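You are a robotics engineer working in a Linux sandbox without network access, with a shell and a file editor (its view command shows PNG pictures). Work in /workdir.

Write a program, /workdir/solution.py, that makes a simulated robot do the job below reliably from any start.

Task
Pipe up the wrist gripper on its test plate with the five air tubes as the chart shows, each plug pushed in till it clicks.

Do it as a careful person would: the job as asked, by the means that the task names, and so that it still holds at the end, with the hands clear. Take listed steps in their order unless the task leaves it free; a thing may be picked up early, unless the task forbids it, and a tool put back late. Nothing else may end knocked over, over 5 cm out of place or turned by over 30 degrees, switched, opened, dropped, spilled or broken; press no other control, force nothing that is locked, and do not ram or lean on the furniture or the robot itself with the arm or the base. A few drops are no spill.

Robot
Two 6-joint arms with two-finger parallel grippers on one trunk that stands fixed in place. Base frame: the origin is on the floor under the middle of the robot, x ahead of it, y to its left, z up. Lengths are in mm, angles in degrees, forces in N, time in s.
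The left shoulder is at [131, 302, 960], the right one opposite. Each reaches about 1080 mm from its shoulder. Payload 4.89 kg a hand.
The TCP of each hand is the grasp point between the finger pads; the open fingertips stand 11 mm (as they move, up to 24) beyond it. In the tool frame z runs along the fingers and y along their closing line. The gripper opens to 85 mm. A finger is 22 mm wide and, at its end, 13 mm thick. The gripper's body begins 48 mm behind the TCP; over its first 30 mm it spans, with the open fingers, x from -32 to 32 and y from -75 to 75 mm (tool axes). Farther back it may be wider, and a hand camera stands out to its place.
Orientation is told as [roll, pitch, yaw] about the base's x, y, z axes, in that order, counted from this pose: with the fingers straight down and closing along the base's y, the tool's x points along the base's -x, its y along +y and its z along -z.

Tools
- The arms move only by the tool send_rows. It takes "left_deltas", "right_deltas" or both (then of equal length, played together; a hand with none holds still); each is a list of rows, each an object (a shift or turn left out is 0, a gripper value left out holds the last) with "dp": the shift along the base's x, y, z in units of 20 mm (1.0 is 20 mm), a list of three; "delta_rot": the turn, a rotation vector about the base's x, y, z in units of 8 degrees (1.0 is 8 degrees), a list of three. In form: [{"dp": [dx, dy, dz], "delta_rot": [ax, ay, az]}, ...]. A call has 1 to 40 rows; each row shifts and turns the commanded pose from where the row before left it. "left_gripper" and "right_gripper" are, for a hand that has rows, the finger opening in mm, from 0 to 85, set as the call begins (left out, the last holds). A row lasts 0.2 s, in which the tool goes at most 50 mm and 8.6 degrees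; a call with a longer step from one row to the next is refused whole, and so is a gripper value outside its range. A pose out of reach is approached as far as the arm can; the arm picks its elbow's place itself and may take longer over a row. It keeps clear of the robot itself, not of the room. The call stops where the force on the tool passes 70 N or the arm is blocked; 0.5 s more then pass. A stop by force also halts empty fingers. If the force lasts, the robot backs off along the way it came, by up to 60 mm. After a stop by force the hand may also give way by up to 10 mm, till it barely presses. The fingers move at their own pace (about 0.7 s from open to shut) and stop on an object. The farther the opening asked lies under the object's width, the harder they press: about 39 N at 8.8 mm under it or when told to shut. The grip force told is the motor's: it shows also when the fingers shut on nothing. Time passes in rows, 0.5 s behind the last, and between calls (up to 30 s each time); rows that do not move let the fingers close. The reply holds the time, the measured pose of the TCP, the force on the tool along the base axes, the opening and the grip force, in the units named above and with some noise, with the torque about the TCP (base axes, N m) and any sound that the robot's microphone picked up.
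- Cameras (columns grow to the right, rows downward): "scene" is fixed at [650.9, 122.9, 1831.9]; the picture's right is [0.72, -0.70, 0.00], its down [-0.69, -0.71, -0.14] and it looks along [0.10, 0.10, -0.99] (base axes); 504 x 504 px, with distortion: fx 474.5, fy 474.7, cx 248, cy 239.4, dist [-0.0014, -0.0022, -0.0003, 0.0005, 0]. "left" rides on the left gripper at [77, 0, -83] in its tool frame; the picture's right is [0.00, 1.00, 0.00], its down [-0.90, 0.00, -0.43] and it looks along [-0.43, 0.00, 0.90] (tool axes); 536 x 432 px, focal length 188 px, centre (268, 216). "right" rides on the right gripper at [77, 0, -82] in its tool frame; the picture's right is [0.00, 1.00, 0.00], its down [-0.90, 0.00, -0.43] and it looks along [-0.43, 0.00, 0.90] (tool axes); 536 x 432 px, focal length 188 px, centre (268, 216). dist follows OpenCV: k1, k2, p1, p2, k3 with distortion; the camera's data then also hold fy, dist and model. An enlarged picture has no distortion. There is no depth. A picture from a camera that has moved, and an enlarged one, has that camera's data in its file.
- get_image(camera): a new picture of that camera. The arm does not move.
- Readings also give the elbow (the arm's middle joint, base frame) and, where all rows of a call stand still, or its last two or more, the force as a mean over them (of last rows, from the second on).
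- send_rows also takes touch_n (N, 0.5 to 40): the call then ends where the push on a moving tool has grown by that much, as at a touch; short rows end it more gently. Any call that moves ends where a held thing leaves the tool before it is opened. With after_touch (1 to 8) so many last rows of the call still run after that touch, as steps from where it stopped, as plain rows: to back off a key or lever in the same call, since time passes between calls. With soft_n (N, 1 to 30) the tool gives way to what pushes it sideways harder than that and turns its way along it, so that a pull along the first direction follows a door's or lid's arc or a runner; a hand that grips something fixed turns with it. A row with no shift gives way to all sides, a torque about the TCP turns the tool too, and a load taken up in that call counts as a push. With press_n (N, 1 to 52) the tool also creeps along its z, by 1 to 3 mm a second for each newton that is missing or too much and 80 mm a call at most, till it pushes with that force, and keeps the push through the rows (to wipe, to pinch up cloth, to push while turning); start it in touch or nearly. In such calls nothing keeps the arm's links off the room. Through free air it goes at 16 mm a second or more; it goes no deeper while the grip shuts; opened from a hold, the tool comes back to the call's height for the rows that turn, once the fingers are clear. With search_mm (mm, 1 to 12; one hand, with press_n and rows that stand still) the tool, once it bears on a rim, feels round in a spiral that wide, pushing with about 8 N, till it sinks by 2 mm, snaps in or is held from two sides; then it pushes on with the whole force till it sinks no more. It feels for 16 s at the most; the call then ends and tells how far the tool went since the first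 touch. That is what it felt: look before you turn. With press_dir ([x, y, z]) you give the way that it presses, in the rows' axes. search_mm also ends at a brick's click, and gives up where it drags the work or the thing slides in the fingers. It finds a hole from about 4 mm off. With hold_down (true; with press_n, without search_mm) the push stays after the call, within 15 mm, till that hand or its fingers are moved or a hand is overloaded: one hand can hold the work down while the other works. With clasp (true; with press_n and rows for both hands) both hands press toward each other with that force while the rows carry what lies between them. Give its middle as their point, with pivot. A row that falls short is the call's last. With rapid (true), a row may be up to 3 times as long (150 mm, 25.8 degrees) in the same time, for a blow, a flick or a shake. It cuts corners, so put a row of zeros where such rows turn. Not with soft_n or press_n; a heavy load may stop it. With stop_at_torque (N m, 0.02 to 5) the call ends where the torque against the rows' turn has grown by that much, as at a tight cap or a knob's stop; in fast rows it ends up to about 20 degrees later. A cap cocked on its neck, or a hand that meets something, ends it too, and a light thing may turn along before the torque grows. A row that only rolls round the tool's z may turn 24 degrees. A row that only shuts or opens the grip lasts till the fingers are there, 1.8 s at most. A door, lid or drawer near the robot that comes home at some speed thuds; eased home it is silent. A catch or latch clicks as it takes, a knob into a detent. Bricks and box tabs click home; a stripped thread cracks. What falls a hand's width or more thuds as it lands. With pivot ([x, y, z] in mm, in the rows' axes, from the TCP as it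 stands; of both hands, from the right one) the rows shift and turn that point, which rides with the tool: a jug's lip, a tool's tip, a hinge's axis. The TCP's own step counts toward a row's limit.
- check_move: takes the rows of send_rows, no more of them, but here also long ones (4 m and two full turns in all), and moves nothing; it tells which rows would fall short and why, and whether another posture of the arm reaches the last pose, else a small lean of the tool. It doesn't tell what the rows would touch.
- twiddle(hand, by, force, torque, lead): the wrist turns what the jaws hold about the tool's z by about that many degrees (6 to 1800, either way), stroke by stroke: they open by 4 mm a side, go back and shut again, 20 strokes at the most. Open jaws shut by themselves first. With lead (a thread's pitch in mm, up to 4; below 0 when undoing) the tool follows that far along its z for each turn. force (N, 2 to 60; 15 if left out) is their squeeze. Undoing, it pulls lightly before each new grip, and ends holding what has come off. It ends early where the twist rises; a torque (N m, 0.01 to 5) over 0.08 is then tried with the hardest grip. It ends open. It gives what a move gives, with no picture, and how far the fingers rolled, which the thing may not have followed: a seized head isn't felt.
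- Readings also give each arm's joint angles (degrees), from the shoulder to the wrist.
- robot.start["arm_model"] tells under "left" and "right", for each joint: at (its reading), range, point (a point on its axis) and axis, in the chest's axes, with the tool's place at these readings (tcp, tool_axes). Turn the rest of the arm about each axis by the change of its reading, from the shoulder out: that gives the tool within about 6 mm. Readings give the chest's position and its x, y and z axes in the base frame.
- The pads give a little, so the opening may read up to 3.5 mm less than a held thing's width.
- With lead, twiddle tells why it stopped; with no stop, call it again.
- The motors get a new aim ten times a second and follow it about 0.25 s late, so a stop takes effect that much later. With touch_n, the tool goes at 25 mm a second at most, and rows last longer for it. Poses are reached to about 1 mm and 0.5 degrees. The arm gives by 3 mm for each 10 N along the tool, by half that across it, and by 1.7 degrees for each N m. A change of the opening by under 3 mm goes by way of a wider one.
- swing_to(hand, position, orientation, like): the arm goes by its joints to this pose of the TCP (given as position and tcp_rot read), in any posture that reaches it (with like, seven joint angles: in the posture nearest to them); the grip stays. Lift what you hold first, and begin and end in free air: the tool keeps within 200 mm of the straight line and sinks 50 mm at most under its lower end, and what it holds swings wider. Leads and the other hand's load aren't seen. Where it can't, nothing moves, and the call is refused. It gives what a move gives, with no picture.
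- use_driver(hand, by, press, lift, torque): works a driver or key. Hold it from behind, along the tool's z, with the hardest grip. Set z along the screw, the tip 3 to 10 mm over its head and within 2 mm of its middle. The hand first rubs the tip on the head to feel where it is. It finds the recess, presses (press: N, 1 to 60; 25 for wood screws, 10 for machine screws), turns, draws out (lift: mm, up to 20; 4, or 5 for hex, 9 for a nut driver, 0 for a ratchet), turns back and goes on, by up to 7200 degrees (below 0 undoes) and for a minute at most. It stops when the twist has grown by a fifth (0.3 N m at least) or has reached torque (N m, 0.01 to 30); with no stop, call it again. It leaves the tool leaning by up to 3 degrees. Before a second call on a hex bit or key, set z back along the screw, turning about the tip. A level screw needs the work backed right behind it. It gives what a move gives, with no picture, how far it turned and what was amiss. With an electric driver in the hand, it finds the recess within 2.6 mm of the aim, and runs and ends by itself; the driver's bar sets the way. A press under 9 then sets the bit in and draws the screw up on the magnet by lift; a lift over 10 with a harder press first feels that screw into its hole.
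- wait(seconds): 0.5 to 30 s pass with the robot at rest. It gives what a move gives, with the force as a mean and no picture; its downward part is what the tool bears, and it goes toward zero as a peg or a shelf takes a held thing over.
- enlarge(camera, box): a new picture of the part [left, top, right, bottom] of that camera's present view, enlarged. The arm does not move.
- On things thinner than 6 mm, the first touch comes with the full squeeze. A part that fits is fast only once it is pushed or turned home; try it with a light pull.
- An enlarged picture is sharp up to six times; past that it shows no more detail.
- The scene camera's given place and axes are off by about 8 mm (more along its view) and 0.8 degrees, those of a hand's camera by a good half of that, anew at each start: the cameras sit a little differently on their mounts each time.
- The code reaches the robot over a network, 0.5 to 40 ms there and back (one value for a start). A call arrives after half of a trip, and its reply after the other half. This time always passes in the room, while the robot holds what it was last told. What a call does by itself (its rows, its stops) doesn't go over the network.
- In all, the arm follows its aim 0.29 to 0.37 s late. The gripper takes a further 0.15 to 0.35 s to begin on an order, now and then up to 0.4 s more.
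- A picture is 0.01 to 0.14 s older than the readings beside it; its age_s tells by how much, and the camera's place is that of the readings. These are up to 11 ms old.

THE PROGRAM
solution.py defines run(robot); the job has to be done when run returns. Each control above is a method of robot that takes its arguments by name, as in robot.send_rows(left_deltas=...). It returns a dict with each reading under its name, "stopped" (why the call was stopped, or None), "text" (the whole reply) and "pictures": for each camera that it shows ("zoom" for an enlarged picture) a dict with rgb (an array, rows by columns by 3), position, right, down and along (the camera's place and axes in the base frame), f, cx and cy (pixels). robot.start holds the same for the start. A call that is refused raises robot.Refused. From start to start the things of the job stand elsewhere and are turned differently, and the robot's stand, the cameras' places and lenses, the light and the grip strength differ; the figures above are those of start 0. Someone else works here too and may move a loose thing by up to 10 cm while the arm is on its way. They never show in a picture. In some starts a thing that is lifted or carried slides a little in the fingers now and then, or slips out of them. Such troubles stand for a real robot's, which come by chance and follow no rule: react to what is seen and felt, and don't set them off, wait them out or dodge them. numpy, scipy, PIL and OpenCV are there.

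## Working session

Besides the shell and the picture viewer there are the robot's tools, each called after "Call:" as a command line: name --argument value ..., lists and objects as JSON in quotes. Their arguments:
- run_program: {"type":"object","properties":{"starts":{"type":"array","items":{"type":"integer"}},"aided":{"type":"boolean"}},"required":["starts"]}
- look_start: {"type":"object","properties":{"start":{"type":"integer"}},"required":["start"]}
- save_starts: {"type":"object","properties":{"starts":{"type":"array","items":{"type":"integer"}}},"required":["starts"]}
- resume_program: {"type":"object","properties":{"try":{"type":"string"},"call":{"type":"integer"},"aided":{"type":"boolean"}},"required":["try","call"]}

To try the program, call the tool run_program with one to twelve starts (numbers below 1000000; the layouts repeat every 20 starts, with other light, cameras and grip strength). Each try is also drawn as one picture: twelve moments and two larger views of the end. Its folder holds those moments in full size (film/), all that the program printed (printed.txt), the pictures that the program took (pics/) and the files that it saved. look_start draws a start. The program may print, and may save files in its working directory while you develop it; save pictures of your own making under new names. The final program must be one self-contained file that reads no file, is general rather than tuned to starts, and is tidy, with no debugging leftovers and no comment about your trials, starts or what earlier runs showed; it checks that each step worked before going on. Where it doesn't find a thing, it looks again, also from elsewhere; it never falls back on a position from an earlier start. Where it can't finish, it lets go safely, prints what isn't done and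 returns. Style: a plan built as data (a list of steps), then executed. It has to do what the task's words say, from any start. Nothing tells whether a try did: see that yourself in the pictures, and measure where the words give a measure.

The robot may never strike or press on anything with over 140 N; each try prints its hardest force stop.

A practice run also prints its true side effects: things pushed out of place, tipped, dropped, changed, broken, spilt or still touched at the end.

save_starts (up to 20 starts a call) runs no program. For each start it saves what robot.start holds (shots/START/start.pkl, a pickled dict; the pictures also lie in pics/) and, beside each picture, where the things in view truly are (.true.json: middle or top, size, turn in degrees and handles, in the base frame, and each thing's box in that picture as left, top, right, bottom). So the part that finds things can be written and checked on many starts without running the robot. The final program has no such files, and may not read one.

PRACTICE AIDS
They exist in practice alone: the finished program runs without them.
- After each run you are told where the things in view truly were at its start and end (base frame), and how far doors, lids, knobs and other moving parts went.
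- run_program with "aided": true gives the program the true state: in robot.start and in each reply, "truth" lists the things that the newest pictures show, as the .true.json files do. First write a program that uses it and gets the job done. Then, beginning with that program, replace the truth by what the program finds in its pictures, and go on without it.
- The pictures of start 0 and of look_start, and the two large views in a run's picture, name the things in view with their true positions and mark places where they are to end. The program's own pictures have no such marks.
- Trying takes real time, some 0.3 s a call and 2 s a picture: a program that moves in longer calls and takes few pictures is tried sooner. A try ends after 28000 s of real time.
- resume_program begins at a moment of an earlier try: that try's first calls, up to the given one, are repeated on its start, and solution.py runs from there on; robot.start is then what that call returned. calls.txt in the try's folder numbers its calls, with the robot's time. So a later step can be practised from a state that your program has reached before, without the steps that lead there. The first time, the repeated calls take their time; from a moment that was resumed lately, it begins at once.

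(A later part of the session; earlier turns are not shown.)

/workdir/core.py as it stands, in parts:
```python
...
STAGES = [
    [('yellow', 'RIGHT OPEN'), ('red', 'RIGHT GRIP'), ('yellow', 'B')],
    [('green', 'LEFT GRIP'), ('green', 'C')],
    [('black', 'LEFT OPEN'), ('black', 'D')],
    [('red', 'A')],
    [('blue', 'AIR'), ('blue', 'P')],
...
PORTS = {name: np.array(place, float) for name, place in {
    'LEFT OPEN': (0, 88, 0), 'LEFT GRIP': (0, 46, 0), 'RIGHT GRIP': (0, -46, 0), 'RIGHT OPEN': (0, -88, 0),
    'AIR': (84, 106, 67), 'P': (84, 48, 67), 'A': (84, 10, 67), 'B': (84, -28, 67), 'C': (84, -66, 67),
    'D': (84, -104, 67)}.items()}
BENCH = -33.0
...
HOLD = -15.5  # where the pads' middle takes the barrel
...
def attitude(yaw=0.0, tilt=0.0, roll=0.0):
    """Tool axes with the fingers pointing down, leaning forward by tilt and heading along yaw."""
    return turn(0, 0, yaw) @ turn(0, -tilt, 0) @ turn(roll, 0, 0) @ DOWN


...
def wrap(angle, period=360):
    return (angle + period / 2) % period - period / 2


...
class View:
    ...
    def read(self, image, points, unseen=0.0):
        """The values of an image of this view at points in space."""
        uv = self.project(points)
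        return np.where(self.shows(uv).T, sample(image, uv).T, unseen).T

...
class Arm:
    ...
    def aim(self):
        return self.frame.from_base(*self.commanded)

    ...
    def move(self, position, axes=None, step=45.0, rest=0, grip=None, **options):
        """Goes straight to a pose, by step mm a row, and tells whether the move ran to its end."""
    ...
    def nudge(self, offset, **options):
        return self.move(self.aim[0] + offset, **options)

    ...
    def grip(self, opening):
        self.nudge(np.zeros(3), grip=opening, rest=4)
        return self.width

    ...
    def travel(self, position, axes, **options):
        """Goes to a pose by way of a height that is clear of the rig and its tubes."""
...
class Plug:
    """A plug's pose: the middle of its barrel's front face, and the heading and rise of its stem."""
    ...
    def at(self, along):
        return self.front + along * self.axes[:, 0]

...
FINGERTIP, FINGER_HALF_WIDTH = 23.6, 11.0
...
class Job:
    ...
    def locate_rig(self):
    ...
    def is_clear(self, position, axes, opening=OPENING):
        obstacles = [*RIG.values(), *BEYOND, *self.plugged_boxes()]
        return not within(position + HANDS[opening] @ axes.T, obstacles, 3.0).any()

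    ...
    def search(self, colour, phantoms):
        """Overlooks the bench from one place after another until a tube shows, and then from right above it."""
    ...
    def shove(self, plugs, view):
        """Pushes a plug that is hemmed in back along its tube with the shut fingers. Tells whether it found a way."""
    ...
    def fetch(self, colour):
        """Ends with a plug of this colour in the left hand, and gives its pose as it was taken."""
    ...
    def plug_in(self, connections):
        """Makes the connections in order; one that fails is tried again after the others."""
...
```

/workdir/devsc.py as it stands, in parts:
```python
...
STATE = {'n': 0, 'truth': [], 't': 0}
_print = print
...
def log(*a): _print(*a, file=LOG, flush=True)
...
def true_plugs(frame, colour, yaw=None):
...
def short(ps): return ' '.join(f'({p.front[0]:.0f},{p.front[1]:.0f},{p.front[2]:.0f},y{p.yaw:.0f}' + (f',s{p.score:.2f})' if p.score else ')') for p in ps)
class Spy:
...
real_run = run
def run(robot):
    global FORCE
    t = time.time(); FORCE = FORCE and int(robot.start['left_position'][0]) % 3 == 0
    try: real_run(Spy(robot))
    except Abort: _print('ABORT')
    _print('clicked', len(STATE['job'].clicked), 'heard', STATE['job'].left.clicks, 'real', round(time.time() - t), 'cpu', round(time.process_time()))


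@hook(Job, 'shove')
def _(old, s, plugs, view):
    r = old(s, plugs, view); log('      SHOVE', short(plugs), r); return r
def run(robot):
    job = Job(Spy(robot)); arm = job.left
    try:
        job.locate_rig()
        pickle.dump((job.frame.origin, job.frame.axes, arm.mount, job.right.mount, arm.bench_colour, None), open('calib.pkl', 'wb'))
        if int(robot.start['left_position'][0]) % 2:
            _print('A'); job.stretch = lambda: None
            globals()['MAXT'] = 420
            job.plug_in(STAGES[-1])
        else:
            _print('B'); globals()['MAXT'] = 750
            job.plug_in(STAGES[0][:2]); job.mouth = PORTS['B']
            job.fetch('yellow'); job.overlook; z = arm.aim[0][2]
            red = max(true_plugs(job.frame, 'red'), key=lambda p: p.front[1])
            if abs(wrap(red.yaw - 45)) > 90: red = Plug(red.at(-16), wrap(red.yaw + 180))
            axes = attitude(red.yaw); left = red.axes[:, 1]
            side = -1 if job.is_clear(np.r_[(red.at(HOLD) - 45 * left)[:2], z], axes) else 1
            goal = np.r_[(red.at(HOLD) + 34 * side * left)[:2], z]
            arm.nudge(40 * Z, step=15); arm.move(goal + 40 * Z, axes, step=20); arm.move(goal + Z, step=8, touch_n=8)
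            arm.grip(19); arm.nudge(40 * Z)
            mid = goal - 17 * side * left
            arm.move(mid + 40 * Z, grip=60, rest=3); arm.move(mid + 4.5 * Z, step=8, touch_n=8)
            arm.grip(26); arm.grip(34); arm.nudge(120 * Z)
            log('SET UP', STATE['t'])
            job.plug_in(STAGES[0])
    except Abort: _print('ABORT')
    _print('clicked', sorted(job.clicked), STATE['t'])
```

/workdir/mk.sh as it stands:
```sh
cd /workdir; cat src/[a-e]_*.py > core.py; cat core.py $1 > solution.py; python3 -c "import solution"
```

Call:
run_program --starts '[2,4,5,9,12,3,7,8,11,13]' --aided true

```text
start 2: the program ran to its end; ended at 242 s after 160 calls; force stops 0; side effects: none; picture: runs/055_start2/film.png
truly, at the start (base frame, mm): blue air tube middle [689.0, 491.0, 743.0]; blue tube plug middle [765.0, 541.0, 747.0], turned -69.0 degrees; blue tube plug middle [779.0, 505.0, 747.0], turned -69.0 degrees; red air tube middle [836.0, 453.0, 743.0]; red tube plug middle [958.0, 483.0, 747.0], turned -85.0 degrees; red tube plug middle [961.0, 445.0, 747.0], turned -85.0 degrees; yellow air tube middle [762.0, 379.0, 743.0]; yellow tube plug middle [886.0, 401.0, 747.0], turned -89.0 degrees; yellow tube plug middle [887.0, 363.0, 747.0], turned -89.0 degrees; green air tube middle [857.0, -47.0, 743.0]; green tube plug middle [983.0, -13.0, 747.0], turned -83.0 degrees; green tube plug middle [988.0, -51.0, 747.0], turned -83.0 degrees; black air tube middle [708.0, -112.0, 743.0]; black tube plug middle [840.0, -87.0, 747.0], turned -88.0 degrees; black tube plug middle [844.0, -116.0, 747.0], turned -84.0 degrees; white element middle [725.0, -265.0, 776.0], turned -90.0 degrees
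truly, at the end (base frame, mm): blue air tube middle [687.0, 496.0, 743.0]; blue tube plug middle [765.0, 541.0, 747.0], turned -70.0 degrees; blue tube plug middle [778.0, 505.0, 747.0], turned -73.0 degrees; red air tube middle [687.0, 233.0, 749.0]; red tube plug middle [758.0, 394.0, 747.0], turned -30.0 degrees; red tube plug middle [808.0, 134.0, 773.0], turned -90.0 degrees; yellow air tube middle [754.0, 168.0, 776.0]; yellow tube plug middle [892.0, 152.0, 840.0], turned -90.0 degrees; yellow tube plug middle [808.0, 92.0, 773.0], turned -90.0 degrees; green air tube middle [857.0, -47.0, 743.0]; green tube plug middle [983.0, -13.0, 747.0], turned -83.0 degrees; green tube plug middle [988.0, -51.0, 747.0], turned -83.0 degrees; black air tube middle [708.0, -112.0, 743.0]; black tube plug middle [840.0, -87.0, 747.0], turned -88.0 degrees; black tube plug middle [844.0, -116.0, 747.0], turned -84.0 degrees; air tube chart middle [1154.0, 180.0, 963.0], turned -90.0 degrees
B
clicked ['B', 'RIGHT GRIP', 'RIGHT OPEN'] 242.0

start 4: the program ran to its end; ended at 280 s after 182 calls; force stops 0; side effects: none; picture: runs/055_start4/film.png
truly, at the start (base frame, mm): blue air tube middle [913.0, 458.0, 743.0]; blue tube plug middle [999.0, 488.0, 747.0], turned -83.0 degrees; blue tube plug middle [1004.0, 451.0, 747.0], turned -83.0 degrees; red air tube middle [639.0, 481.0, 742.0]; red tube plug middle [763.0, 463.0, 747.0], turned -107.0 degrees; red tube plug middle [752.0, 427.0, 747.0], turned -107.0 degrees; yellow air tube middle [822.0, 394.0, 743.0]; yellow tube plug middle [941.0, 433.0, 747.0], turned -80.0 degrees; yellow tube plug middle [948.0, 396.0, 747.0], turned -80.0 degrees; green air tube middle [858.0, -48.0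, 743.0]; green tube plug middle [981.0, -5.0, 747.0], turned -79.0 degrees; green tube plug middle [988.0, -42.0, 747.0], turned -79.0 degrees; black air tube middle [749.0, -108.0, 743.0]; black tube plug middle [884.0, -104.0, 747.0], turned -97.0 degrees; black tube plug middle [880.0, -142.0, 747.0], turned -97.0 degrees; knurled collet nut middle [680.0, 704.0, 753.0], turned 180.0 degrees
truly, at the end (base frame, mm): blue air tube middle [913.0, 458.0, 743.0]; blue tube plug middle [999.0, 488.0, 747.0], turned -83.0 degrees; blue tube plug middle [1004.0, 451.0, 747.0], turned -83.0 degrees; red air tube middle [692.0, 242.0, 749.0]; red tube plug middle [768.0, 405.0, 747.0], turned -32.0 degrees; red tube plug middle [808.0, 134.0, 773.0], turned -90.0 degrees; yellow air tube middle [746.0, 153.0, 775.0]; yellow tube plug middle [892.0, 152.0, 840.0], turned -90.0 degrees; yellow tube plug middle [808.0, 92.0, 773.0], turned -90.0 degrees; green air tube middle [858.0, -48.0, 743.0]; green tube plug middle [981.0, -5.0, 747.0], turned -79.0 degrees; green tube plug middle [988.0, -42.0, 747.0], turned -79.0 degrees; black air tube middle [749.0, -108.0, 743.0]; black tube plug middle [884.0, -104.0, 747.0], turned -97.0 degrees; black tube plug middle [880.0, -142.0, 747.0], turned -97.0 degrees; air tube chart middle [1154.0, 180.0, 963.0], turned -90.0 degrees
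B
[199s n13] Taking the yellow tube: the hand does not get at the plug.
clicked ['B', 'RIGHT GRIP', 'RIGHT OPEN'] 280.1

start 5: the program ran to its end; ended at 494 s after 287 calls; force stops 0; side effects: none; picture: runs/055_start5/film.png
truly, at the start (base frame, mm): blue air tube middle [799.0, 549.0, 743.0]; blue tube plug middle [889.0, 561.0, 747.0], turned -95.0 degrees; blue tube plug middle [885.0, 523.0, 747.0], turned -95.0 degrees; red air tube middle [834.0, 391.0, 743.0]; red tube plug middle [959.0, 405.0, 747.0], turned -93.0 degrees; red tube plug middle [957.0, 367.0, 747.0], turned -93.0 degrees; yellow air tube middle [699.0, 327.0, 743.0]; yellow tube plug middle [808.0, 389.0, 747.0], turned -67.0 degrees; yellow tube plug middle [822.0, 354.0, 747.0], turned -69.0 degrees; green air tube middle [665.0, 33.0, 743.0]; green tube plug middle [794.0, 14.0, 747.0], turned -107.0 degrees; green tube plug middle [783.0, -23.0, 747.0], turned -107.0 degrees; black air tube middle [877.0, -166.0, 743.0]; black tube plug middle [994.0, -98.0, 747.0], turned -68.0 degrees; black tube plug middle [1009.0, -133.0, 747.0], turned -68.0 degrees; white element middle [725.0, -265.0, 776.0], turned -90.0 degrees
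truly, at the end (base frame, mm): blue air tube middle [799.0, 549.0, 743.0]; blue tube plug middle [889.0, 561.0, 747.0], turned -95.0 degrees; blue tube plug middle [885.0, 523.0, 747.0], turned -95.0 degrees; red air tube middle [694.0, 233.0, 749.0]; red tube plug middle [782.0, 382.0, 747.0], turned -37.0 degrees; red tube plug middle [808.0, 134.0, 773.0], turned -90.0 degrees; yellow air tube middle [757.0, 176.0, 782.0]; yellow tube plug middle [892.0, 152.0, 840.0], turned -90.0 degrees; yellow tube plug middle [808.0, 92.0, 773.0], turned -91.0 degrees; green air tube middle [664.0, 30.0, 743.0]; green tube plug middle [794.0, 14.0, 747.0], turned -107.0 degrees; green tube plug middle [783.0, -23.0, 747.0], turned -107.0 degrees; black air tube middle [877.0, -166.0, 743.0]; black tube plug middle [994.0, -98.0, 747.0], turned -68.0 degrees; black tube plug middle [1009.0, -133.0, 747.0], turned -68.0 degrees; air tube chart middle [1154.0, 180.0, 963.0], turned -90.0 degrees
B
[404s n38] Taking the yellow tube: the hand does not get at the plug.
clicked ['B', 'RIGHT GRIP', 'RIGHT OPEN'] 493.6

start 9: the program ran to its end; ended at 312 s after 193 calls; force stops 0; side effects: none; picture: runs/055_start9/film.png
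truly, at the start (base frame, mm): blue air tube middle [886.0, 549.0, 743.0]; blue tube plug middle [976.0, 534.0, 747.0], turned -111.0 degrees; blue tube plug middle [962.0, 499.0, 747.0], turned -111.0 degrees; red air tube middle [746.0, 460.0, 743.0]; red tube plug middle [871.0, 471.0, 747.0], turned -94.0 degrees; red tube plug middle [868.0, 433.0, 747.0], turned -94.0 degrees; yellow air tube middle [674.0, 319.0, 743.0]; yellow tube plug middle [774.0, 395.0, 747.0], turned -61.0 degrees; yellow tube plug middle [792.0, 362.0, 747.0], turned -61.0 degrees; green air tube middle [664.0, -35.0, 744.0]; green tube plug middle [791.0, -5.0, 747.0], turned -85.0 degrees; green tube plug middle [794.0, -42.0, 747.0], turned -85.0 degrees; black air tube middle [814.0, -49.0, 743.0]; black tube plug middle [949.0, -35.0, 747.0], turned -92.0 degrees; black tube plug middle [948.0, -73.0, 747.0], turned -92.0 degrees; white element middle [725.0, -265.0, 776.0], turned -90.0 degrees
truly, at the end (base frame, mm): blue air tube middle [886.0, 549.0, 743.0]; blue tube plug middle [976.0, 534.0, 747.0], turned -111.0 degrees; blue tube plug middle [962.0, 499.0, 747.0], turned -111.0 degrees; red air tube middle [691.0, 235.0, 749.0]; red tube plug middle [768.0, 395.0, 747.0], turned -34.0 degrees; red tube plug middle [808.0, 134.0, 773.0], turned -90.0 degrees; yellow air tube middle [755.0, 169.0, 775.0]; yellow tube plug middle [892.0, 152.0, 840.0], turned -90.0 degrees; yellow tube plug middle [808.0, 92.0, 773.0], turned -90.0 degrees; green air tube middle [664.0, -35.0, 744.0]; green tube plug middle [791.0, -5.0, 747.0], turned -85.0 degrees; green tube plug middle [794.0, -42.0, 747.0], turned -85.0 degrees; black air tube middle [814.0, -49.0, 743.0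]; black tube plug middle [949.0, -35.0, 747.0], turned -92.0 degrees; black tube plug middle [948.0, -73.0, 747.0], turned -92.0 degrees; air tube chart middle [1150.0, 183.0, 963.0], turned -92.0 degrees
B
[190s n11] The yellow tube to B: the plug slipped out of the fingers.
clicked ['B', 'RIGHT GRIP', 'RIGHT OPEN'] 311.9

start 12: the program ran to its end; ended at 311 s after 202 calls; force stops 0; side effects: none; picture: runs/055_start12/film.png
truly, at the start (base frame, mm): blue air tube middle [929.0, 464.0, 743.0]; blue tube plug middle [1019.0, 467.0, 747.0], turned -100.0 degrees; blue tube plug middle [1013.0, 430.0, 747.0], turned -100.0 degrees; red air tube middle [675.0, 527.0, 743.0]; red tube plug middle [787.0, 470.0, 747.0], turned -126.0 degrees; red tube plug middle [765.0, 439.0, 747.0], turned -126.0 degrees; yellow air tube middle [778.0, 408.0, 743.0]; yellow tube plug middle [904.0, 425.0, 747.0], turned -96.0 degrees; yellow tube plug middle [900.0, 387.0, 747.0], turned -96.0 degrees; green air tube middle [649.0, -15.0, 743.0]; green tube plug middle [754.0, 62.0, 747.0], turned -62.0 degrees; green tube plug middle [772.0, 29.0, 747.0], turned -62.0 degrees; black air tube middle [831.0, -23.0, 743.0]; black tube plug middle [967.0, -44.0, 747.0], turned -121.0 degrees; black tube plug middle [947.0, -76.0, 747.0], turned -121.0 degrees; knurled collet nut middle [680.0, 704.0, 753.0], turned 180.0 degrees
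truly, at the end (base frame, mm): blue air tube middle [929.0, 464.0, 743.0]; blue tube plug middle [1019.0, 467.0, 747.0], turned -100.0 degrees; blue tube plug middle [1013.0, 430.0, 747.0], turned -100.0 degrees; red air tube middle [669.0, 177.0, 749.0]; red tube plug middle [738.0, 311.0, 747.0], turned -37.0 degrees; red tube plug middle [808.0, 134.0, 773.0], turned -90.0 degrees; yellow air tube middle [751.0, 165.0, 777.0]; yellow tube plug middle [892.0, 152.0, 840.0], turned -90.0 degrees; yellow tube plug middle [808.0, 92.0, 773.0], turned -90.0 degrees; green air tube middle [622.0, -157.0, 743.0]; green tube plug middle [666.0, -39.0, 747.0], turned -29.0 degrees; green tube plug middle [690.0, -44.0, 747.0], turned -26.0 degrees; black air tube middle [831.0, -23.0, 743.0]; black tube plug middle [967.0, -44.0, 747.0], turned -121.0 degrees; black tube plug middle [947.0, -76.0, 747.0], turned -121.0 degrees; air tube chart middle [1154.0, 184.0, 963.0], turned -90.0 degrees
B
[199s n15] Taking the yellow tube: the hand does not get at the plug.
clicked ['B', 'RIGHT GRIP', 'RIGHT OPEN'] 311.1

start 3: the program ran to its end; ended at 209 s after 130 calls; force stops 0; side effects: none; picture: runs/055_start3/film.png
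truly, at the start (base frame, mm): blue air tube middle [882.0, 494.0, 743.0]; blue tube plug middle [969.0, 469.0, 747.0], turned -118.0 degrees; blue tube plug middle [951.0, 436.0, 747.0], turned -118.0 degrees; red air tube middle [844.0, 409.0, 743.0]; red tube plug middle [959.0, 388.0, 747.0], turned -92.0 degrees; red tube plug middle [958.0, 350.0, 747.0], turned -92.0 degrees; yellow air tube middle [708.0, 354.0, 743.0]; yellow tube plug middle [828.0, 393.0, 747.0], turned -80.0 degrees; yellow tube plug middle [834.0, 355.0, 747.0], turned -80.0 degrees; green air tube middle [682.0, -86.0, 743.0]; green tube plug middle [783.0, -4.0, 747.0], turned -59.0 degrees; green tube plug middle [803.0, -37.0, 747.0], turned -59.0 degrees; black air tube middle [806.0, -193.0, 743.0]; black tube plug middle [910.0, -114.0, 747.0], turned -62.0 degrees; black tube plug middle [928.0, -148.0, 747.0], turned -62.0 degrees; white element middle [725.0, -265.0, 776.0], turned -90.0 degrees
truly, at the end (base frame, mm): blue air tube middle [811.0, 253.0, 824.0]; blue tube plug middle [892.0, 228.0, 840.0], turned -91.0 degrees; blue tube plug middle [892.0, 286.0, 840.0], turned -90.0 degrees; red air tube middle [784.0, 463.0, 743.0]; red tube plug middle [897.0, 436.0, 747.0], turned -102.0 degrees; red tube plug middle [890.0, 383.0, 747.0], turned -103.0 degrees; yellow air tube middle [690.0, 491.0, 743.0]; yellow tube plug middle [819.0, 539.0, 747.0], turned -90.0 degrees; yellow tube plug middle [789.0, 380.0, 747.0], turned -128.0 degrees; green air tube middle [682.0, -86.0, 743.0]; green tube plug middle [783.0, -4.0, 747.0], turned -59.0 degrees; green tube plug middle [803.0, -37.0, 747.0], turned -59.0 degrees; black air tube middle [806.0, -193.0,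 743.0]; black tube plug middle [910.0, -114.0, 747.0], turned -62.0 degrees; black tube plug middle [928.0, -148.0, 747.0], turned -62.0 degrees; air tube chart middle [1147.0, 172.0, 963.0], turned -90.0 degrees
A
clicked ['AIR', 'P'] 209.3

start 7: the program ran to its end; ended at 192 s after 112 calls; force stops 0; side effects: none; picture: runs/055_start7/film.png
truly, at the start (base frame, mm): blue air tube middle [750.0, 544.0, 743.0]; blue tube plug middle [838.0, 564.0, 747.0], turned -89.0 degrees; blue tube plug middle [839.0, 526.0, 747.0], turned -89.0 degrees; red air tube middle [861.0, 418.0, 743.0]; red tube plug middle [970.0, 394.0, 747.0], turned -88.0 degrees; red tube plug middle [971.0, 356.0, 747.0], turned -88.0 degrees; yellow air tube middle [761.0, 387.0, 743.0]; yellow tube plug middle [886.0, 390.0, 747.0], turned -97.0 degrees; yellow tube plug middle [882.0, 352.0, 747.0], turned -97.0 degrees; green air tube middle [827.0, -34.0, 743.0]; green tube plug middle [953.0, 0.0, 747.0], turned -83.0 degrees; green tube plug middle [958.0, -38.0, 747.0], turned -83.0 degrees; black air tube middle [755.0, -195.0, 743.0]; black tube plug middle [861.0, -114.0, 747.0], turned -54.0 degrees; black tube plug middle [883.0, -145.0, 747.0], turned -54.0 degrees; white element middle [725.0, -265.0, 776.0], turned -90.0 degrees
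truly, at the end (base frame, mm): blue air tube middle [811.0, 254.0, 825.0]; blue tube plug middle [892.0, 228.0, 840.0], turned -90.0 degrees; blue tube plug middle [892.0, 286.0, 840.0], turned -90.0 degrees; red air tube middle [852.0, 426.0, 743.0]; red tube plug middle [963.0, 396.0, 747.0], turned -89.0 degrees; red tube plug middle [959.0, 363.0, 747.0], turned -90.0 degrees; yellow air tube middle [709.0, 464.0, 743.0]; yellow tube plug middle [812.0, 414.0, 747.0], turned -137.0 degrees; yellow tube plug middle [795.0, 358.0, 747.0], turned -133.0 degrees; green air tube middle [827.0, -34.0, 743.0]; green tube plug middle [953.0, 0.0, 747.0], turned -83.0 degrees; green tube plug middle [958.0, -38.0, 747.0], turned -83.0 degrees; black air tube middle [755.0, -195.0, 743.0]; black tube plug middle [861.0, -114.0, 747.0], turned -54.0 degrees; black tube plug middle [883.0, -145.0, 747.0], turned -54.0 degrees; air tube chart middle [1154.0, 180.0, 963.0], turned -90.0 degrees
A
clicked ['AIR', 'P'] 191.5

start 8: the program ran to its end; ended at 199 s after 115 calls; force stops 0; side effects: none; picture: runs/055_start8/film.png
truly, at the start (base frame, mm): blue air tube middle [924.0, 449.0, 744.0]; blue tube plug middle [1007.0, 469.0, 747.0], turned -78.0 degrees; blue tube plug middle [1015.0, 432.0, 747.0], turned -78.0 degrees; red air tube middle [803.0, 481.0, 743.0]; red tube plug middle [926.0, 504.0, 747.0], turned -88.0 degrees; red tube plug middle [928.0, 466.0, 747.0], turned -88.0 degrees; yellow air tube middle [783.0, 355.0, 743.0]; yellow tube plug middle [899.0, 402.0, 747.0], turned -76.0 degrees; yellow tube plug middle [908.0, 365.0, 747.0], turned -76.0 degrees; green air tube middle [864.0, 12.0, 743.0]; green tube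 plug middle [996.0, 18.0, 747.0], turned -104.0 degrees; green tube plug middle [987.0, -19.0, 747.0], turned -104.0 degrees; black air tube middle [805.0, -163.0, 743.0]; black tube plug middle [922.0, -95.0, 747.0], turned -68.0 degrees; black tube plug middle [937.0, -130.0, 747.0], turned -68.0 degrees; knurled collet nut middle [680.0, 704.0, 753.0], turned 180.0 degrees
truly, at the end (base frame, mm): blue air tube middle [813.0, 252.0, 821.0]; blue tube plug middle [892.0, 228.0, 840.0], turned -90.0 degrees; blue tube plug middle [892.0, 286.0, 840.0], turned -90.0 degrees; red air tube middle [639.0, 463.0, 742.0]; red tube plug middle [751.0, 514.0, 747.0], turned -72.0 degrees; red tube plug middle [758.0, 502.0, 747.0], turned -65.0 degrees; yellow air tube middle [800.0, 540.0, 743.0]; yellow tube plug middle [922.0, 506.0, 747.0], turned -128.0 degrees; yellow tube plug middle [857.0, 409.0, 747.0], turned -147.0 degrees; green air tube middle [864.0, 12.0, 743.0]; green tube plug middle [996.0, 18.0, 747.0], turned -104.0 degrees; green tube plug middle [987.0, -19.0, 747.0], turned -104.0 degrees; black air tube middle [805.0, -163.0, 743.0]; black tube plug middle [922.0, -95.0, 747.0], turned -68.0 degrees; black tube plug middle [937.0, -130.0, 747.0], turned -68.0 degrees; air tube chart middle [1151.0, 171.0, 963.0], turned -89.0 degrees
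A
clicked ['AIR', 'P'] 198.7

start 11: the program ran to its end; ended at 265 s after 164 calls; force stops 0; side effects: none; picture: runs/055_start11/film.png
truly, at the start (base frame, mm): blue air tube middle [882.0, 504.0, 743.0]; blue tube plug middle [965.0, 532.0, 747.0], turned -76.0 degrees; blue tube plug middle [974.0, 495.0, 747.0], turned -76.0 degrees; red air tube middle [776.0, 456.0, 743.0]; red tube plug middle [901.0, 478.0, 747.0], turned -89.0 degrees; red tube plug middle [900.0, 440.0, 747.0], turned -92.0 degrees; yellow air tube middle [832.0, 428.0, 744.0]; yellow tube plug middle [954.0, 401.0, 747.0], turned -111.0 degrees; yellow tube plug middle [939.0, 361.0, 747.0], turned -116.0 degrees; green air tube middle [668.0, -58.0, 743.0]; green tube plug middle [774.0, 18.0, 747.0], turned -63.0 degrees; green tube plug middle [791.0, -16.0, 747.0], turned -63.0 degrees; black air tube middle [796.0, -44.0, 743.0]; black tube plug middle [928.0, -23.0, 747.0], turned -88.0 degrees; black tube plug middle [929.0, -61.0, 747.0], turned -88.0 degrees; white element middle [725.0, -265.0, 776.0], turned -90.0 degrees
truly, at the end (base frame, mm): blue air tube middle [841.0, 224.0, 835.0]; blue tube plug middle [892.0, 228.0, 840.0], turned -90.0 degrees; blue tube plug middle [890.0, 286.0, 840.0], turned -90.0 degrees; red air tube middle [776.0, 454.0, 743.0]; red tube plug middle [900.0, 476.0, 747.0], turned -85.0 degrees; red tube plug middle [900.0, 439.0, 747.0], turned -87.0 degrees; yellow air tube middle [829.0, 420.0, 744.0]; yellow tube plug middle [955.0, 401.0, 747.0], turned -112.0 degrees; yellow tube plug middle [939.0, 361.0, 747.0], turned -105.0 degrees; green air tube middle [668.0, -58.0, 743.0]; green tube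 plug middle [774.0, 18.0, 747.0], turned -63.0 degrees; green tube plug middle [791.0, -16.0, 747.0], turned -63.0 degrees; black air tube middle [796.0, -44.0, 743.0]; black tube plug middle [928.0, -23.0, 747.0], turned -88.0 degrees; black tube plug middle [929.0, -61.0, 747.0], turned -88.0 degrees; air tube chart middle [1149.0, 184.0, 963.0], turned -91.0 degrees
A
clicked ['AIR', 'P'] 264.5

start 13: the program ran to its end; ended at 304 s after 184 calls; force stops 0; side effects: none; picture: runs/055_start13/film.png
truly, at the start (base frame, mm): blue air tube middle [705.0, 525.0, 745.0]; blue tube plug middle [788.0, 558.0, 747.0], turned -80.0 degrees; blue tube plug middle [798.0, 519.0, 747.0], turned -83.0 degrees; red air tube middle [796.0, 512.0, 743.0]; red tube plug middle [916.0, 476.0, 747.0], turned -116.0 degrees; red tube plug middle [900.0, 441.0, 747.0], turned -116.0 degrees; yellow air tube middle [635.0, 281.0, 742.0]; yellow tube plug middle [757.0, 313.0, 747.0], turned -84.0 degrees; yellow tube plug middle [761.0, 275.0, 747.0], turned -84.0 degrees; green air tube middle [872.0, -36.0, 743.0]; green tube plug middle [999.0, -9.0, 747.0], turned -90.0 degrees; green tube plug middle [1002.0, -47.0, 747.0], turned -86.0 degrees; black air tube middle [803.0, -46.0, 744.0]; black tube plug middle [936.0, -73.0, 747.0], turned -109.0 degrees; black tube plug middle [923.0, -108.0, 747.0], turned -104.0 degrees; star knob middle [745.0, -380.0, 887.0], turned -90.0 degrees
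truly, at the end (base frame, mm): blue air tube middle [811.0, 253.0, 826.0]; blue tube plug middle [892.0, 228.0, 840.0], turned -88.0 degrees; blue tube plug middle [892.0, 286.0, 840.0], turned -90.0 degrees; red air tube middle [755.0, 499.0, 743.0]; red tube plug middle [927.0, 521.0, 747.0], turned -82.0 degrees; red tube plug middle [759.0, 369.0, 747.0], turned -133.0 degrees; yellow air tube middle [550.0, 425.0, 714.0]; yellow tube plug middle [663.0, 426.0, 747.0], turned -103.0 degrees; yellow tube plug middle [657.0, 357.0, 747.0], turned -115.0 degrees; green air tube middle [872.0, -36.0, 743.0]; green tube plug middle [999.0, -9.0, 747.0], turned -90.0 degrees; green tube plug middle [1002.0, -47.0, 747.0], turned -86.0 degrees; black air tube middle [803.0, -46.0, 744.0]; black tube plug middle [936.0, -73.0, 747.0], turned -109.0 degrees; black tube plug middle [923.0, -108.0, 747.0], turned -104.0 degrees; air tube chart middle [1152.0, 183.0, 963.0], turned -89.0 degrees
A
clicked ['AIR', 'P'] 304.4
```

```bash
cd /workdir; for s in 2 4 5 9 12; do echo "== $s"; sed -n '/SET UP/,$p' runs/055_start$s/log.txt | grep -v -E "held|course|push by|tube \[" | cut -c1-150 | head -22; done; for s in 3 7 8 11 13; do echo "== $s"; sed -n '/^blue P/,$p' runs/055_start$s/log.txt | grep -v -E "held|course|push by|tube \[" | cut -c1-150| head -22; done
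```

```text
== 2
SET UP 197.9
yellow B t 197.9 call 131
   13 over (-26,203,-26,y60,s1.11) | true (-25,202,-26,y55)
   14 close (-24.9,202.1,-26.0) y56 p0.0 | true (-24.7,201.8,-25.8) y55 p0.0 crowd 0.018
      take left lean 0 at [-33.6 189.3  -8.5] err [-0.3 -0.1 -0.1] w 14.0 slack 4.8
== 4
SET UP 189.1
yellow B t 189.1 call 124
   12 over (-32,224,-26,y60,s1.13) | true (-33,228,-26,y64)
   13 close (-32.6,228.2,-26.0) y64 p0.0 | true (-32.9,228.0,-25.7) y64 p0.0 crowd 0.348
!! Taking the yellow tube: the hand does not get at the plug.
   14 over (-32,225,-26,y60,s1.13) | true (-33,228,-26,y64)
      pull 887 yellow left cost 79 [-95.6 114.5 -31. ] -> [-37.2 105.8] twist -6 lift [ 0.  0. 15.] plug (7,234,-26,y76)
      take left lean 0 at [-95.6 114.5  -8.9] err [ 0.5 -0.1  0.9] w 3.7 slack 1.5
   17 over (17,201,-26,y60,s1.06) | true (18,198,-26,y55)
   18 close (17.9,198.5,-26.0) y56 p0.0 | true (18.3,198.5,-25.7) y55 p0.0 crowd 0.000
      take left lean 0 at [  9.1 185.7  -8.5] err [ 0.8  0.5 -0. ] w 14.1 slack 4.8
== 5
SET UP 393.6
yellow B t 393.6 call 232
   37 over (-53,224,-26,y60,s1.13) | true (-54,224,-26,y61)
   38 close (-53.9,224.0,-26.0) y62 p0.0 | true (-54.1,223.7,-26.2) y61 p0.0 crowd 0.279
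!! Taking the yellow tube: the hand does not get at the plug.
   39 over (-55,222,-26,y60,s1.13) | true (-54,224,-26,y61)
      HOOKED ['yellow', 'red']
      PART ['yellow', 'red']
      pull 3508 yellow left cost 912 [-150.   76.  -29.] -> [-66.3  88.4] twist 11 lift [  0.   0. 170.] plug (37,241,-29,y56)
      take left lean 0 at [-150.7   76.7   -8.9] err [ 0.5 -0.3  3.7] w 3.4 slack 3.5
   43 over (15,197,-26,y30,s1.01) | true (13,198,-26,y37)
   44 close (13.4,198.5,-26.0) y38 p0.0 | true (13.3,198.3,-26.2) y37 p0.0 crowd 0.022
      take left lean 0 at [  1.1 189.1  -8.5] err [0.6 0.7 0.4] w 13.8 slack 4.8
== 9
SET UP 160.3
yellow B t 160.3 call 103
   10 over (-19,205,-26,y60,s1.09) | true (-18,204,-26,y56)
   11 close (-17.8,203.4,-26.0) y56 p0.0 | true (-17.6,203.9,-26.0) y56 p0.0 crowd 0.064
      take left lean 0 at [-26.5 190.6  -4.7] err [ 0.3  0.1 -0.2] w 14.2 slack 1.0
!! The yellow tube to B: the plug slipped out of the fingers.
yellow B t 193.2 call 123
   12 over  | true (85,-2,27,y-12)
   13 over  | true (85,-2,27,y-12)
   14 over  | true (85,-2,27,y-12)
      STRAY (90,-5,24,y-15,s1.18) (44,1,24,y-180,s0.85)
      pull 1470 yellow left cost 709 [23.5 10.1 19. ] -> [ -4.5 215.2] twist -18 lift [ 0.  0. 65.] plug (64,198,-26,y5)
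      take left lean 0 at [23.6 11.1 44.1] err [-0.2 -0.7  0.3] w 3.1 slack 1.5
   17 over (55,191,-26,y30,s1.11) | true (58,190,-26,y25)
      pull 852 yellow left cost 48 [-34.3 129.9 -31. ] -> [-37.5 178.5] twist 14 lift [ 0.  0. 15.] plug (56,247,-26,y28)
      take left lean 0 at [-34.  129.5  -8.9] err [0.  0.3 0.3] w 3.1 slack 1.5
   20 over (52,203,-26,y30,s1.18) | true (52,202,-26,y28)
   21 close (51.6,201.6,-26.0) y28 p0.0 | true (51.9,202.1,-26.0) y28 p0.0 crowd 0.000
      take left lean 0 at [ 38.  194.3  -8.5] err [-1.3 -0.2  0.4] w 14.0 slack 4.8
== 12
SET UP 189.0
yellow B t 189.0 call 124
   14 over (-34,184,-26,y45,s0.96) | true (-33,188,-26,y49)
   15 close (-32.5,188.1,-26.0) y49 p0.0 | true (-33.3,187.7,-25.9) y49 p0.0 crowd 0.290
!! Taking the yellow tube: the hand does not get at the plug.
   16 over (-35,183,-26,y45,s0.93) | true (-33,188,-26,y49)
      pull 893 yellow left cost 101 [-150.7   52.5  -31. ] -> [-121.7  -36.2] twist -8 lift [ 0.  0. 15.] plug (-39,123,-26,y53)
      take left lean 0 at [-150.7   52.5   -8.9] err [ 0.3 -0.6  0.8] w 3.2 slack 1.5
   19 over (-15,86,-26,y30,s0.99) | true (-13,92,-26,y38)
   20 over (-11,95,-26,y45,s1.01) | true (-13,92,-26,y38)
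      pull 892 yellow left cost 341 [-45.9  64.8 -29. ] -> [-61.2 276.2] twist 3 lift [ 0.  0. 15.] plug (-31,296,-26,y67)
      take left lean 0 at [-45.9  64.8  -8.9] err [0.5 0.2 0.3] w 2.5 slack 3.5
   23 over (-50,238,-26,y60,s1.11) | true (-51,239,-26,y61)
   24 close (-50.6,238.8,-26.0) y61 p0.0 | true (-50.6,238.7,-25.9) y61 p0.0 crowd 0.000
      take left lean 0 at [-58.  225.2  -8.5] err [ 0.1 -0.4  0.3] w 13.9 slack 4.8
== 3
blue P t 67.6 call 44
   4 over (28,275,-26,y60,s1.15) | true (23,272,-26,y72)
      covering ['yellow']
      pull 1761 yellow left cost 728 [-107.8  196.2  -31. ] -> [-99.1 308. ] twist -34 lift [ 0.  0. 15.] plug (12,168,-26,y-29)
      take left lean 0 at [-107.8  196.2   -8.9] err [-0.3  0.7  0.5] w 3.1 slack 1.5
   8 over (21,275,-26,y75,s1.07) | true (22,270,-24,y73)
      covering ['yellow']
      pull 1734 yellow left cost 433 [-80.9 295.5 -29. ] -> [-99.5 367.5] twist 34 lift [ 0.  0. 15.] plug (9,331,-26,y-20)
      take left lean 0 at [-80.9 295.5  -8.9] err [-0.6  0.1  0.3] w 2.9 slack 3.5
   12 over (21,273,-26,y75,s1.08) | true (22,270,-24,y73)
      covering ['red']
      pull 1153 red left cost 345 [-30.6 281.4 -31. ] -> [-90.3 336.5] twist 24 lift [ 0.  0. 15.] plug (106,249,-26,y-13)
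      take left lean 0 at [-30.6 281.4  -8.9] err [-0.   0.4  0.6] w 3.2 slack 1.5
   16 over (29,268,-26,y60,s1.10) | true (23,269,-17,y67)
   17 close (23.6,267.9,-16.1) y65 p-6.3 | true (23.4,268.7,-16.5) y67 p-5.0 crowd 0.021
      take left lean 0 at [ 17.8 255.7   3. ] err [ 0.   0.1 -0.5] w 14.0 slack 4.8
== 7
blue P t 75.0 call 48
   4 over (-15,292,-26,y75,s1.19) | true (-18,289,-26,y87)
      covering ['yellow']
      pull 1766 yellow left cost 389 [-83.  232.7 -31. ] -> [-113.8  354.8] twist 24 lift [ 0.  0. 15.] plug (42,182,-26,y-33)
      take left lean 0 at [-83.  232.7  -8.9] err [-0.4  0.3  0.7] w 2.9 slack 1.5
   8 over (-20,312,-26,y90,s1.06) | true (-21,308,-26,y93)
      covering ['yellow']
      pull 1740 blue left cost 218 [-40.4 190.6 -15. ] -> [-50.8  48.1] twist 38 lift [ 0.  0. 15.] plug (-88,224,-26,y93)
      take left lean 0 at [-42.6 191.8  -8.9] err [-0.2 -0.1  0.3] w 2.0 slack 17.5
   12 over (-72,216,-26,y105,s1.15) | true (-72,218,-26,y102)
   13 close (-72.0,217.8,-26.0) y102 p0.0 | true (-71.8,217.9,-25.9) y102 p0.0 crowd 0.153
      take left lean 0 at [-68.8 202.6  -4.7] err [-0.1 -0.   0.5] w 13.8 slack 1.0
== 8
blue P t 111.7 call 67
   8 over (20,226,-26,y60,s1.07) | true (17,227,-27,y70)
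      covering ['yellow']
      pull 1670 yellow left cost 277 [-27.2 198.2 -31. ] -> [ 13.7 396.9] twist -47 lift [ 0.  0. 15.] plug (120,306,-26,y-43)
      take left lean 0 at [-27.2 198.2  -8.9] err [-0.3  0.3 -0.1] w 3.6 slack 1.5
   12 over (36,282,-26,y75,s1.10) | true (36,280,-26,y77)
   13 close (37.6,279.1,-25.3) y68 p-11.8 | true (36.0,279.8,-25.8) y77 p-12.0 crowd 0.097
      take left lean 0 at [ 33.4 268.8  -2.9] err [-0.3 -0.3 -0.4] w 13.8 slack 2.7
== 11
blue P t 79.9 call 52
   4 over (15,309,-26,y75,s1.06) | true (10,307,-26,y93)
      covering ['red', 'yellow']
      pull 1830 blue left cost 228 [-20.9 207.2 -19. ] -> [-88.9  44.2] twist -30 lift [ 0.  0. 15.] plug (0,205,-26,y45)
      take left lean 0 at [-23.4 208.8  -8.9] err [-1.1 -0.   0.4] w 2.0 slack 13.5
      STOP 118.7 call 72 stopped in row 12 (left hand): the force on the tool changed by as much as was asked; the commanded pose now l
   9 over (14,172,-26,y60,s1.01) | true (18,174,-26,y53)
   10 over (20,173,-26,y45,s1.05) | true (18,174,-26,y53)
      pull 899 blue left cost 18 [-51.4 110.2 -19. ] -> [-107.7   73.9] twist 9 lift [ 0.  0. 15.] plug (-42,171,-26,y69)
      take left lean 0 at [-51.9 111.1  -8.9] err [-0.2 -0.1  0.6] w 2.7 slack 13.5
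      STOP 153.2 call 96 stopped in row 5 (left hand): the force on the tool changed by as much as was asked; the commanded pose now li
   13 over (7,166,-26,y45,s1.06) | true (7,165,-26,y44)
   14 over (7,165,-26,y45,s1.09) | true (7,165,-26,y44)
      pull 900 blue left cost 25 [-27.5 132.  -23. ] -> [-86.8   4.5] twist -6 lift [ 0.  0. 15.] plug (-38,129,-26,y51)
      take left lean 0 at [-28.5 133.1  -8.9] err [-0.4 -0.7  0.1] w 2.5 slack 9.5
   17 over (-9,90,-26,y-75,s1.11) | true (-8,93,-26,y-70)
      pull 900 blue left cost 14 [-58.5 150.6 -25. ] -> [-109.3  141.8] twist -1 lift [ 0.  0. 15.] plug (-45,85,-26,y-82)
      take left lean 0 at [-58.4 150.1  -8.9] err [-0.1 -0.1  0.1] w 2.8 slack 7.5
   20 over (-68,73,-26,y-135,s1.12) | true (-66,71,-26,y-128)
   21 close (-65.7,71.1,-25.6) y-126 p-4.5 | true (-65.9,70.8,-25.5) y-128 p-5.0 crowd 0.025
      take left lean 0 at [-57.5  82.2  -3.9] err [ 0.2 -0.4  0.2] w 13.5 slack 1.7
== 13
blue P t 241.8 call 144
   23 over (47,199,-26,y45,s1.09) | true (50,199,-26,y41)
   24 close (50.4,198.5,-26.0) y37 p0.0 | true (49.6,198.5,-25.7) y41 p-4.0 crowd 0.001
      take left lean 0 at [ 38.1 189.1  -8.5] err [-0.1  0.8  0.6] w 13.4 slack 4.8
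      STOP 280.5 call 173 stopped in row 9 (left hand): the force on the tool changed by as much as was asked; the commanded pose now li
```

```bash
cd /workdir && python3 - <<'EOF'
s=open('devsc.py').read()
i=s.rindex('def run(robot):')
s=s[:i]+'''def run(robot):
    job = Job(Spy(robot)); arm = job.left
    def free(colour): return max(true_plugs(job.frame, colour), key=lambda p: p.front[1] - 500 * (p.front[2] > -10))
    try:
        job.locate_rig()
        pickle.dump((job.frame.origin, job.frame.axes, arm.mount, job.right.mount, arm.bench_colour, None), open('calib.pkl', 'wb'))
        globals()['MAXT'] = 620
        job.plug_in(STAGES[0][:2]); job.mouth = PORTS['B']
        job.fetch('yellow'); z = arm.aim[0][2]
        red = free('red')
        if abs(wrap(red.yaw - 45)) > 90: red = Plug(red.at(-16), wrap(red.yaw + 180))
        axes = attitude(red.yaw); left = red.axes[:, 1]
        side = -1 if job.is_clear(np.r_[(red.at(HOLD) - 45 * left)[:2], z], axes) else 1
        goal = np.r_[(red.at(HOLD) + 34 * side * left)[:2], z]
        arm.nudge(40 * Z, step=15); arm.move(goal + 40 * Z, axes, step=20); arm.move(goal + Z, step=8, touch_n=8)
        arm.grip(19); arm.nudge(40 * Z)
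        mid = goal - 17 * side * left
        arm.move(mid + 40 * Z, grip=60, rest=3); arm.move(mid + 4.5 * Z, step=8, touch_n=8)
        arm.grip(24); arm.grip(34); arm.nudge(120 * Z)
        log('SET UP', STATE['t'])
        sighting = job.search('yellow', []); log('   red', short([free('red')]))
        job.shove(sighting.plugs, sighting.view)
        job.search('yellow', []); log('   red', short([free('red')]))
        job.plug_in(STAGES[0]); job.plug_in(STAGES[3]); job.plug_in(STAGES[4][:1])
        job.mouth = PORTS['P']; job.fetch('blue'); z = arm.aim[0][2]
        arm.nudge(30 * Z, step=15); arm.move((60, 215, z + 30), attitude(15), step=15); arm.move((112, 206, z + 10), attitude(5), step=10, touch_n=8)
        arm.move((112, 206, z + 1), step=5, touch_n=6); arm.grip(19); arm.nudge(60 * Z)
        axes = attitude(90, -20); tip = np.array([105, 235, BENCH + 6.0]) - FINGERTIP * axes[:, 2]
        arm.travel(tip + 30 * Z, axes, grip=0, rest=3); arm.move(tip, step=8, touch_n=6); arm.nudge(-50 * Y, step=5, touch_n=6); arm.nudge(20 * Y); arm.nudge(130 * Z)
        log('SET UP A', STATE['t'])
        slides, job.slides = job.slides, lambda *a: []
        make = job.make_pull
        def once(*a): job.slides = slides; return make(*a)
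        job.make_pull = once
        job.plug_in(STAGES[4])
    except Abort: _print('ABORT')
    _print('clicked', sorted(job.clicked), STATE['t'])
'''
open('devsc.py','w').write(s)
EOF
sh mk.sh devsc.py; rm -f log.txt
```

```text
(no output)
```

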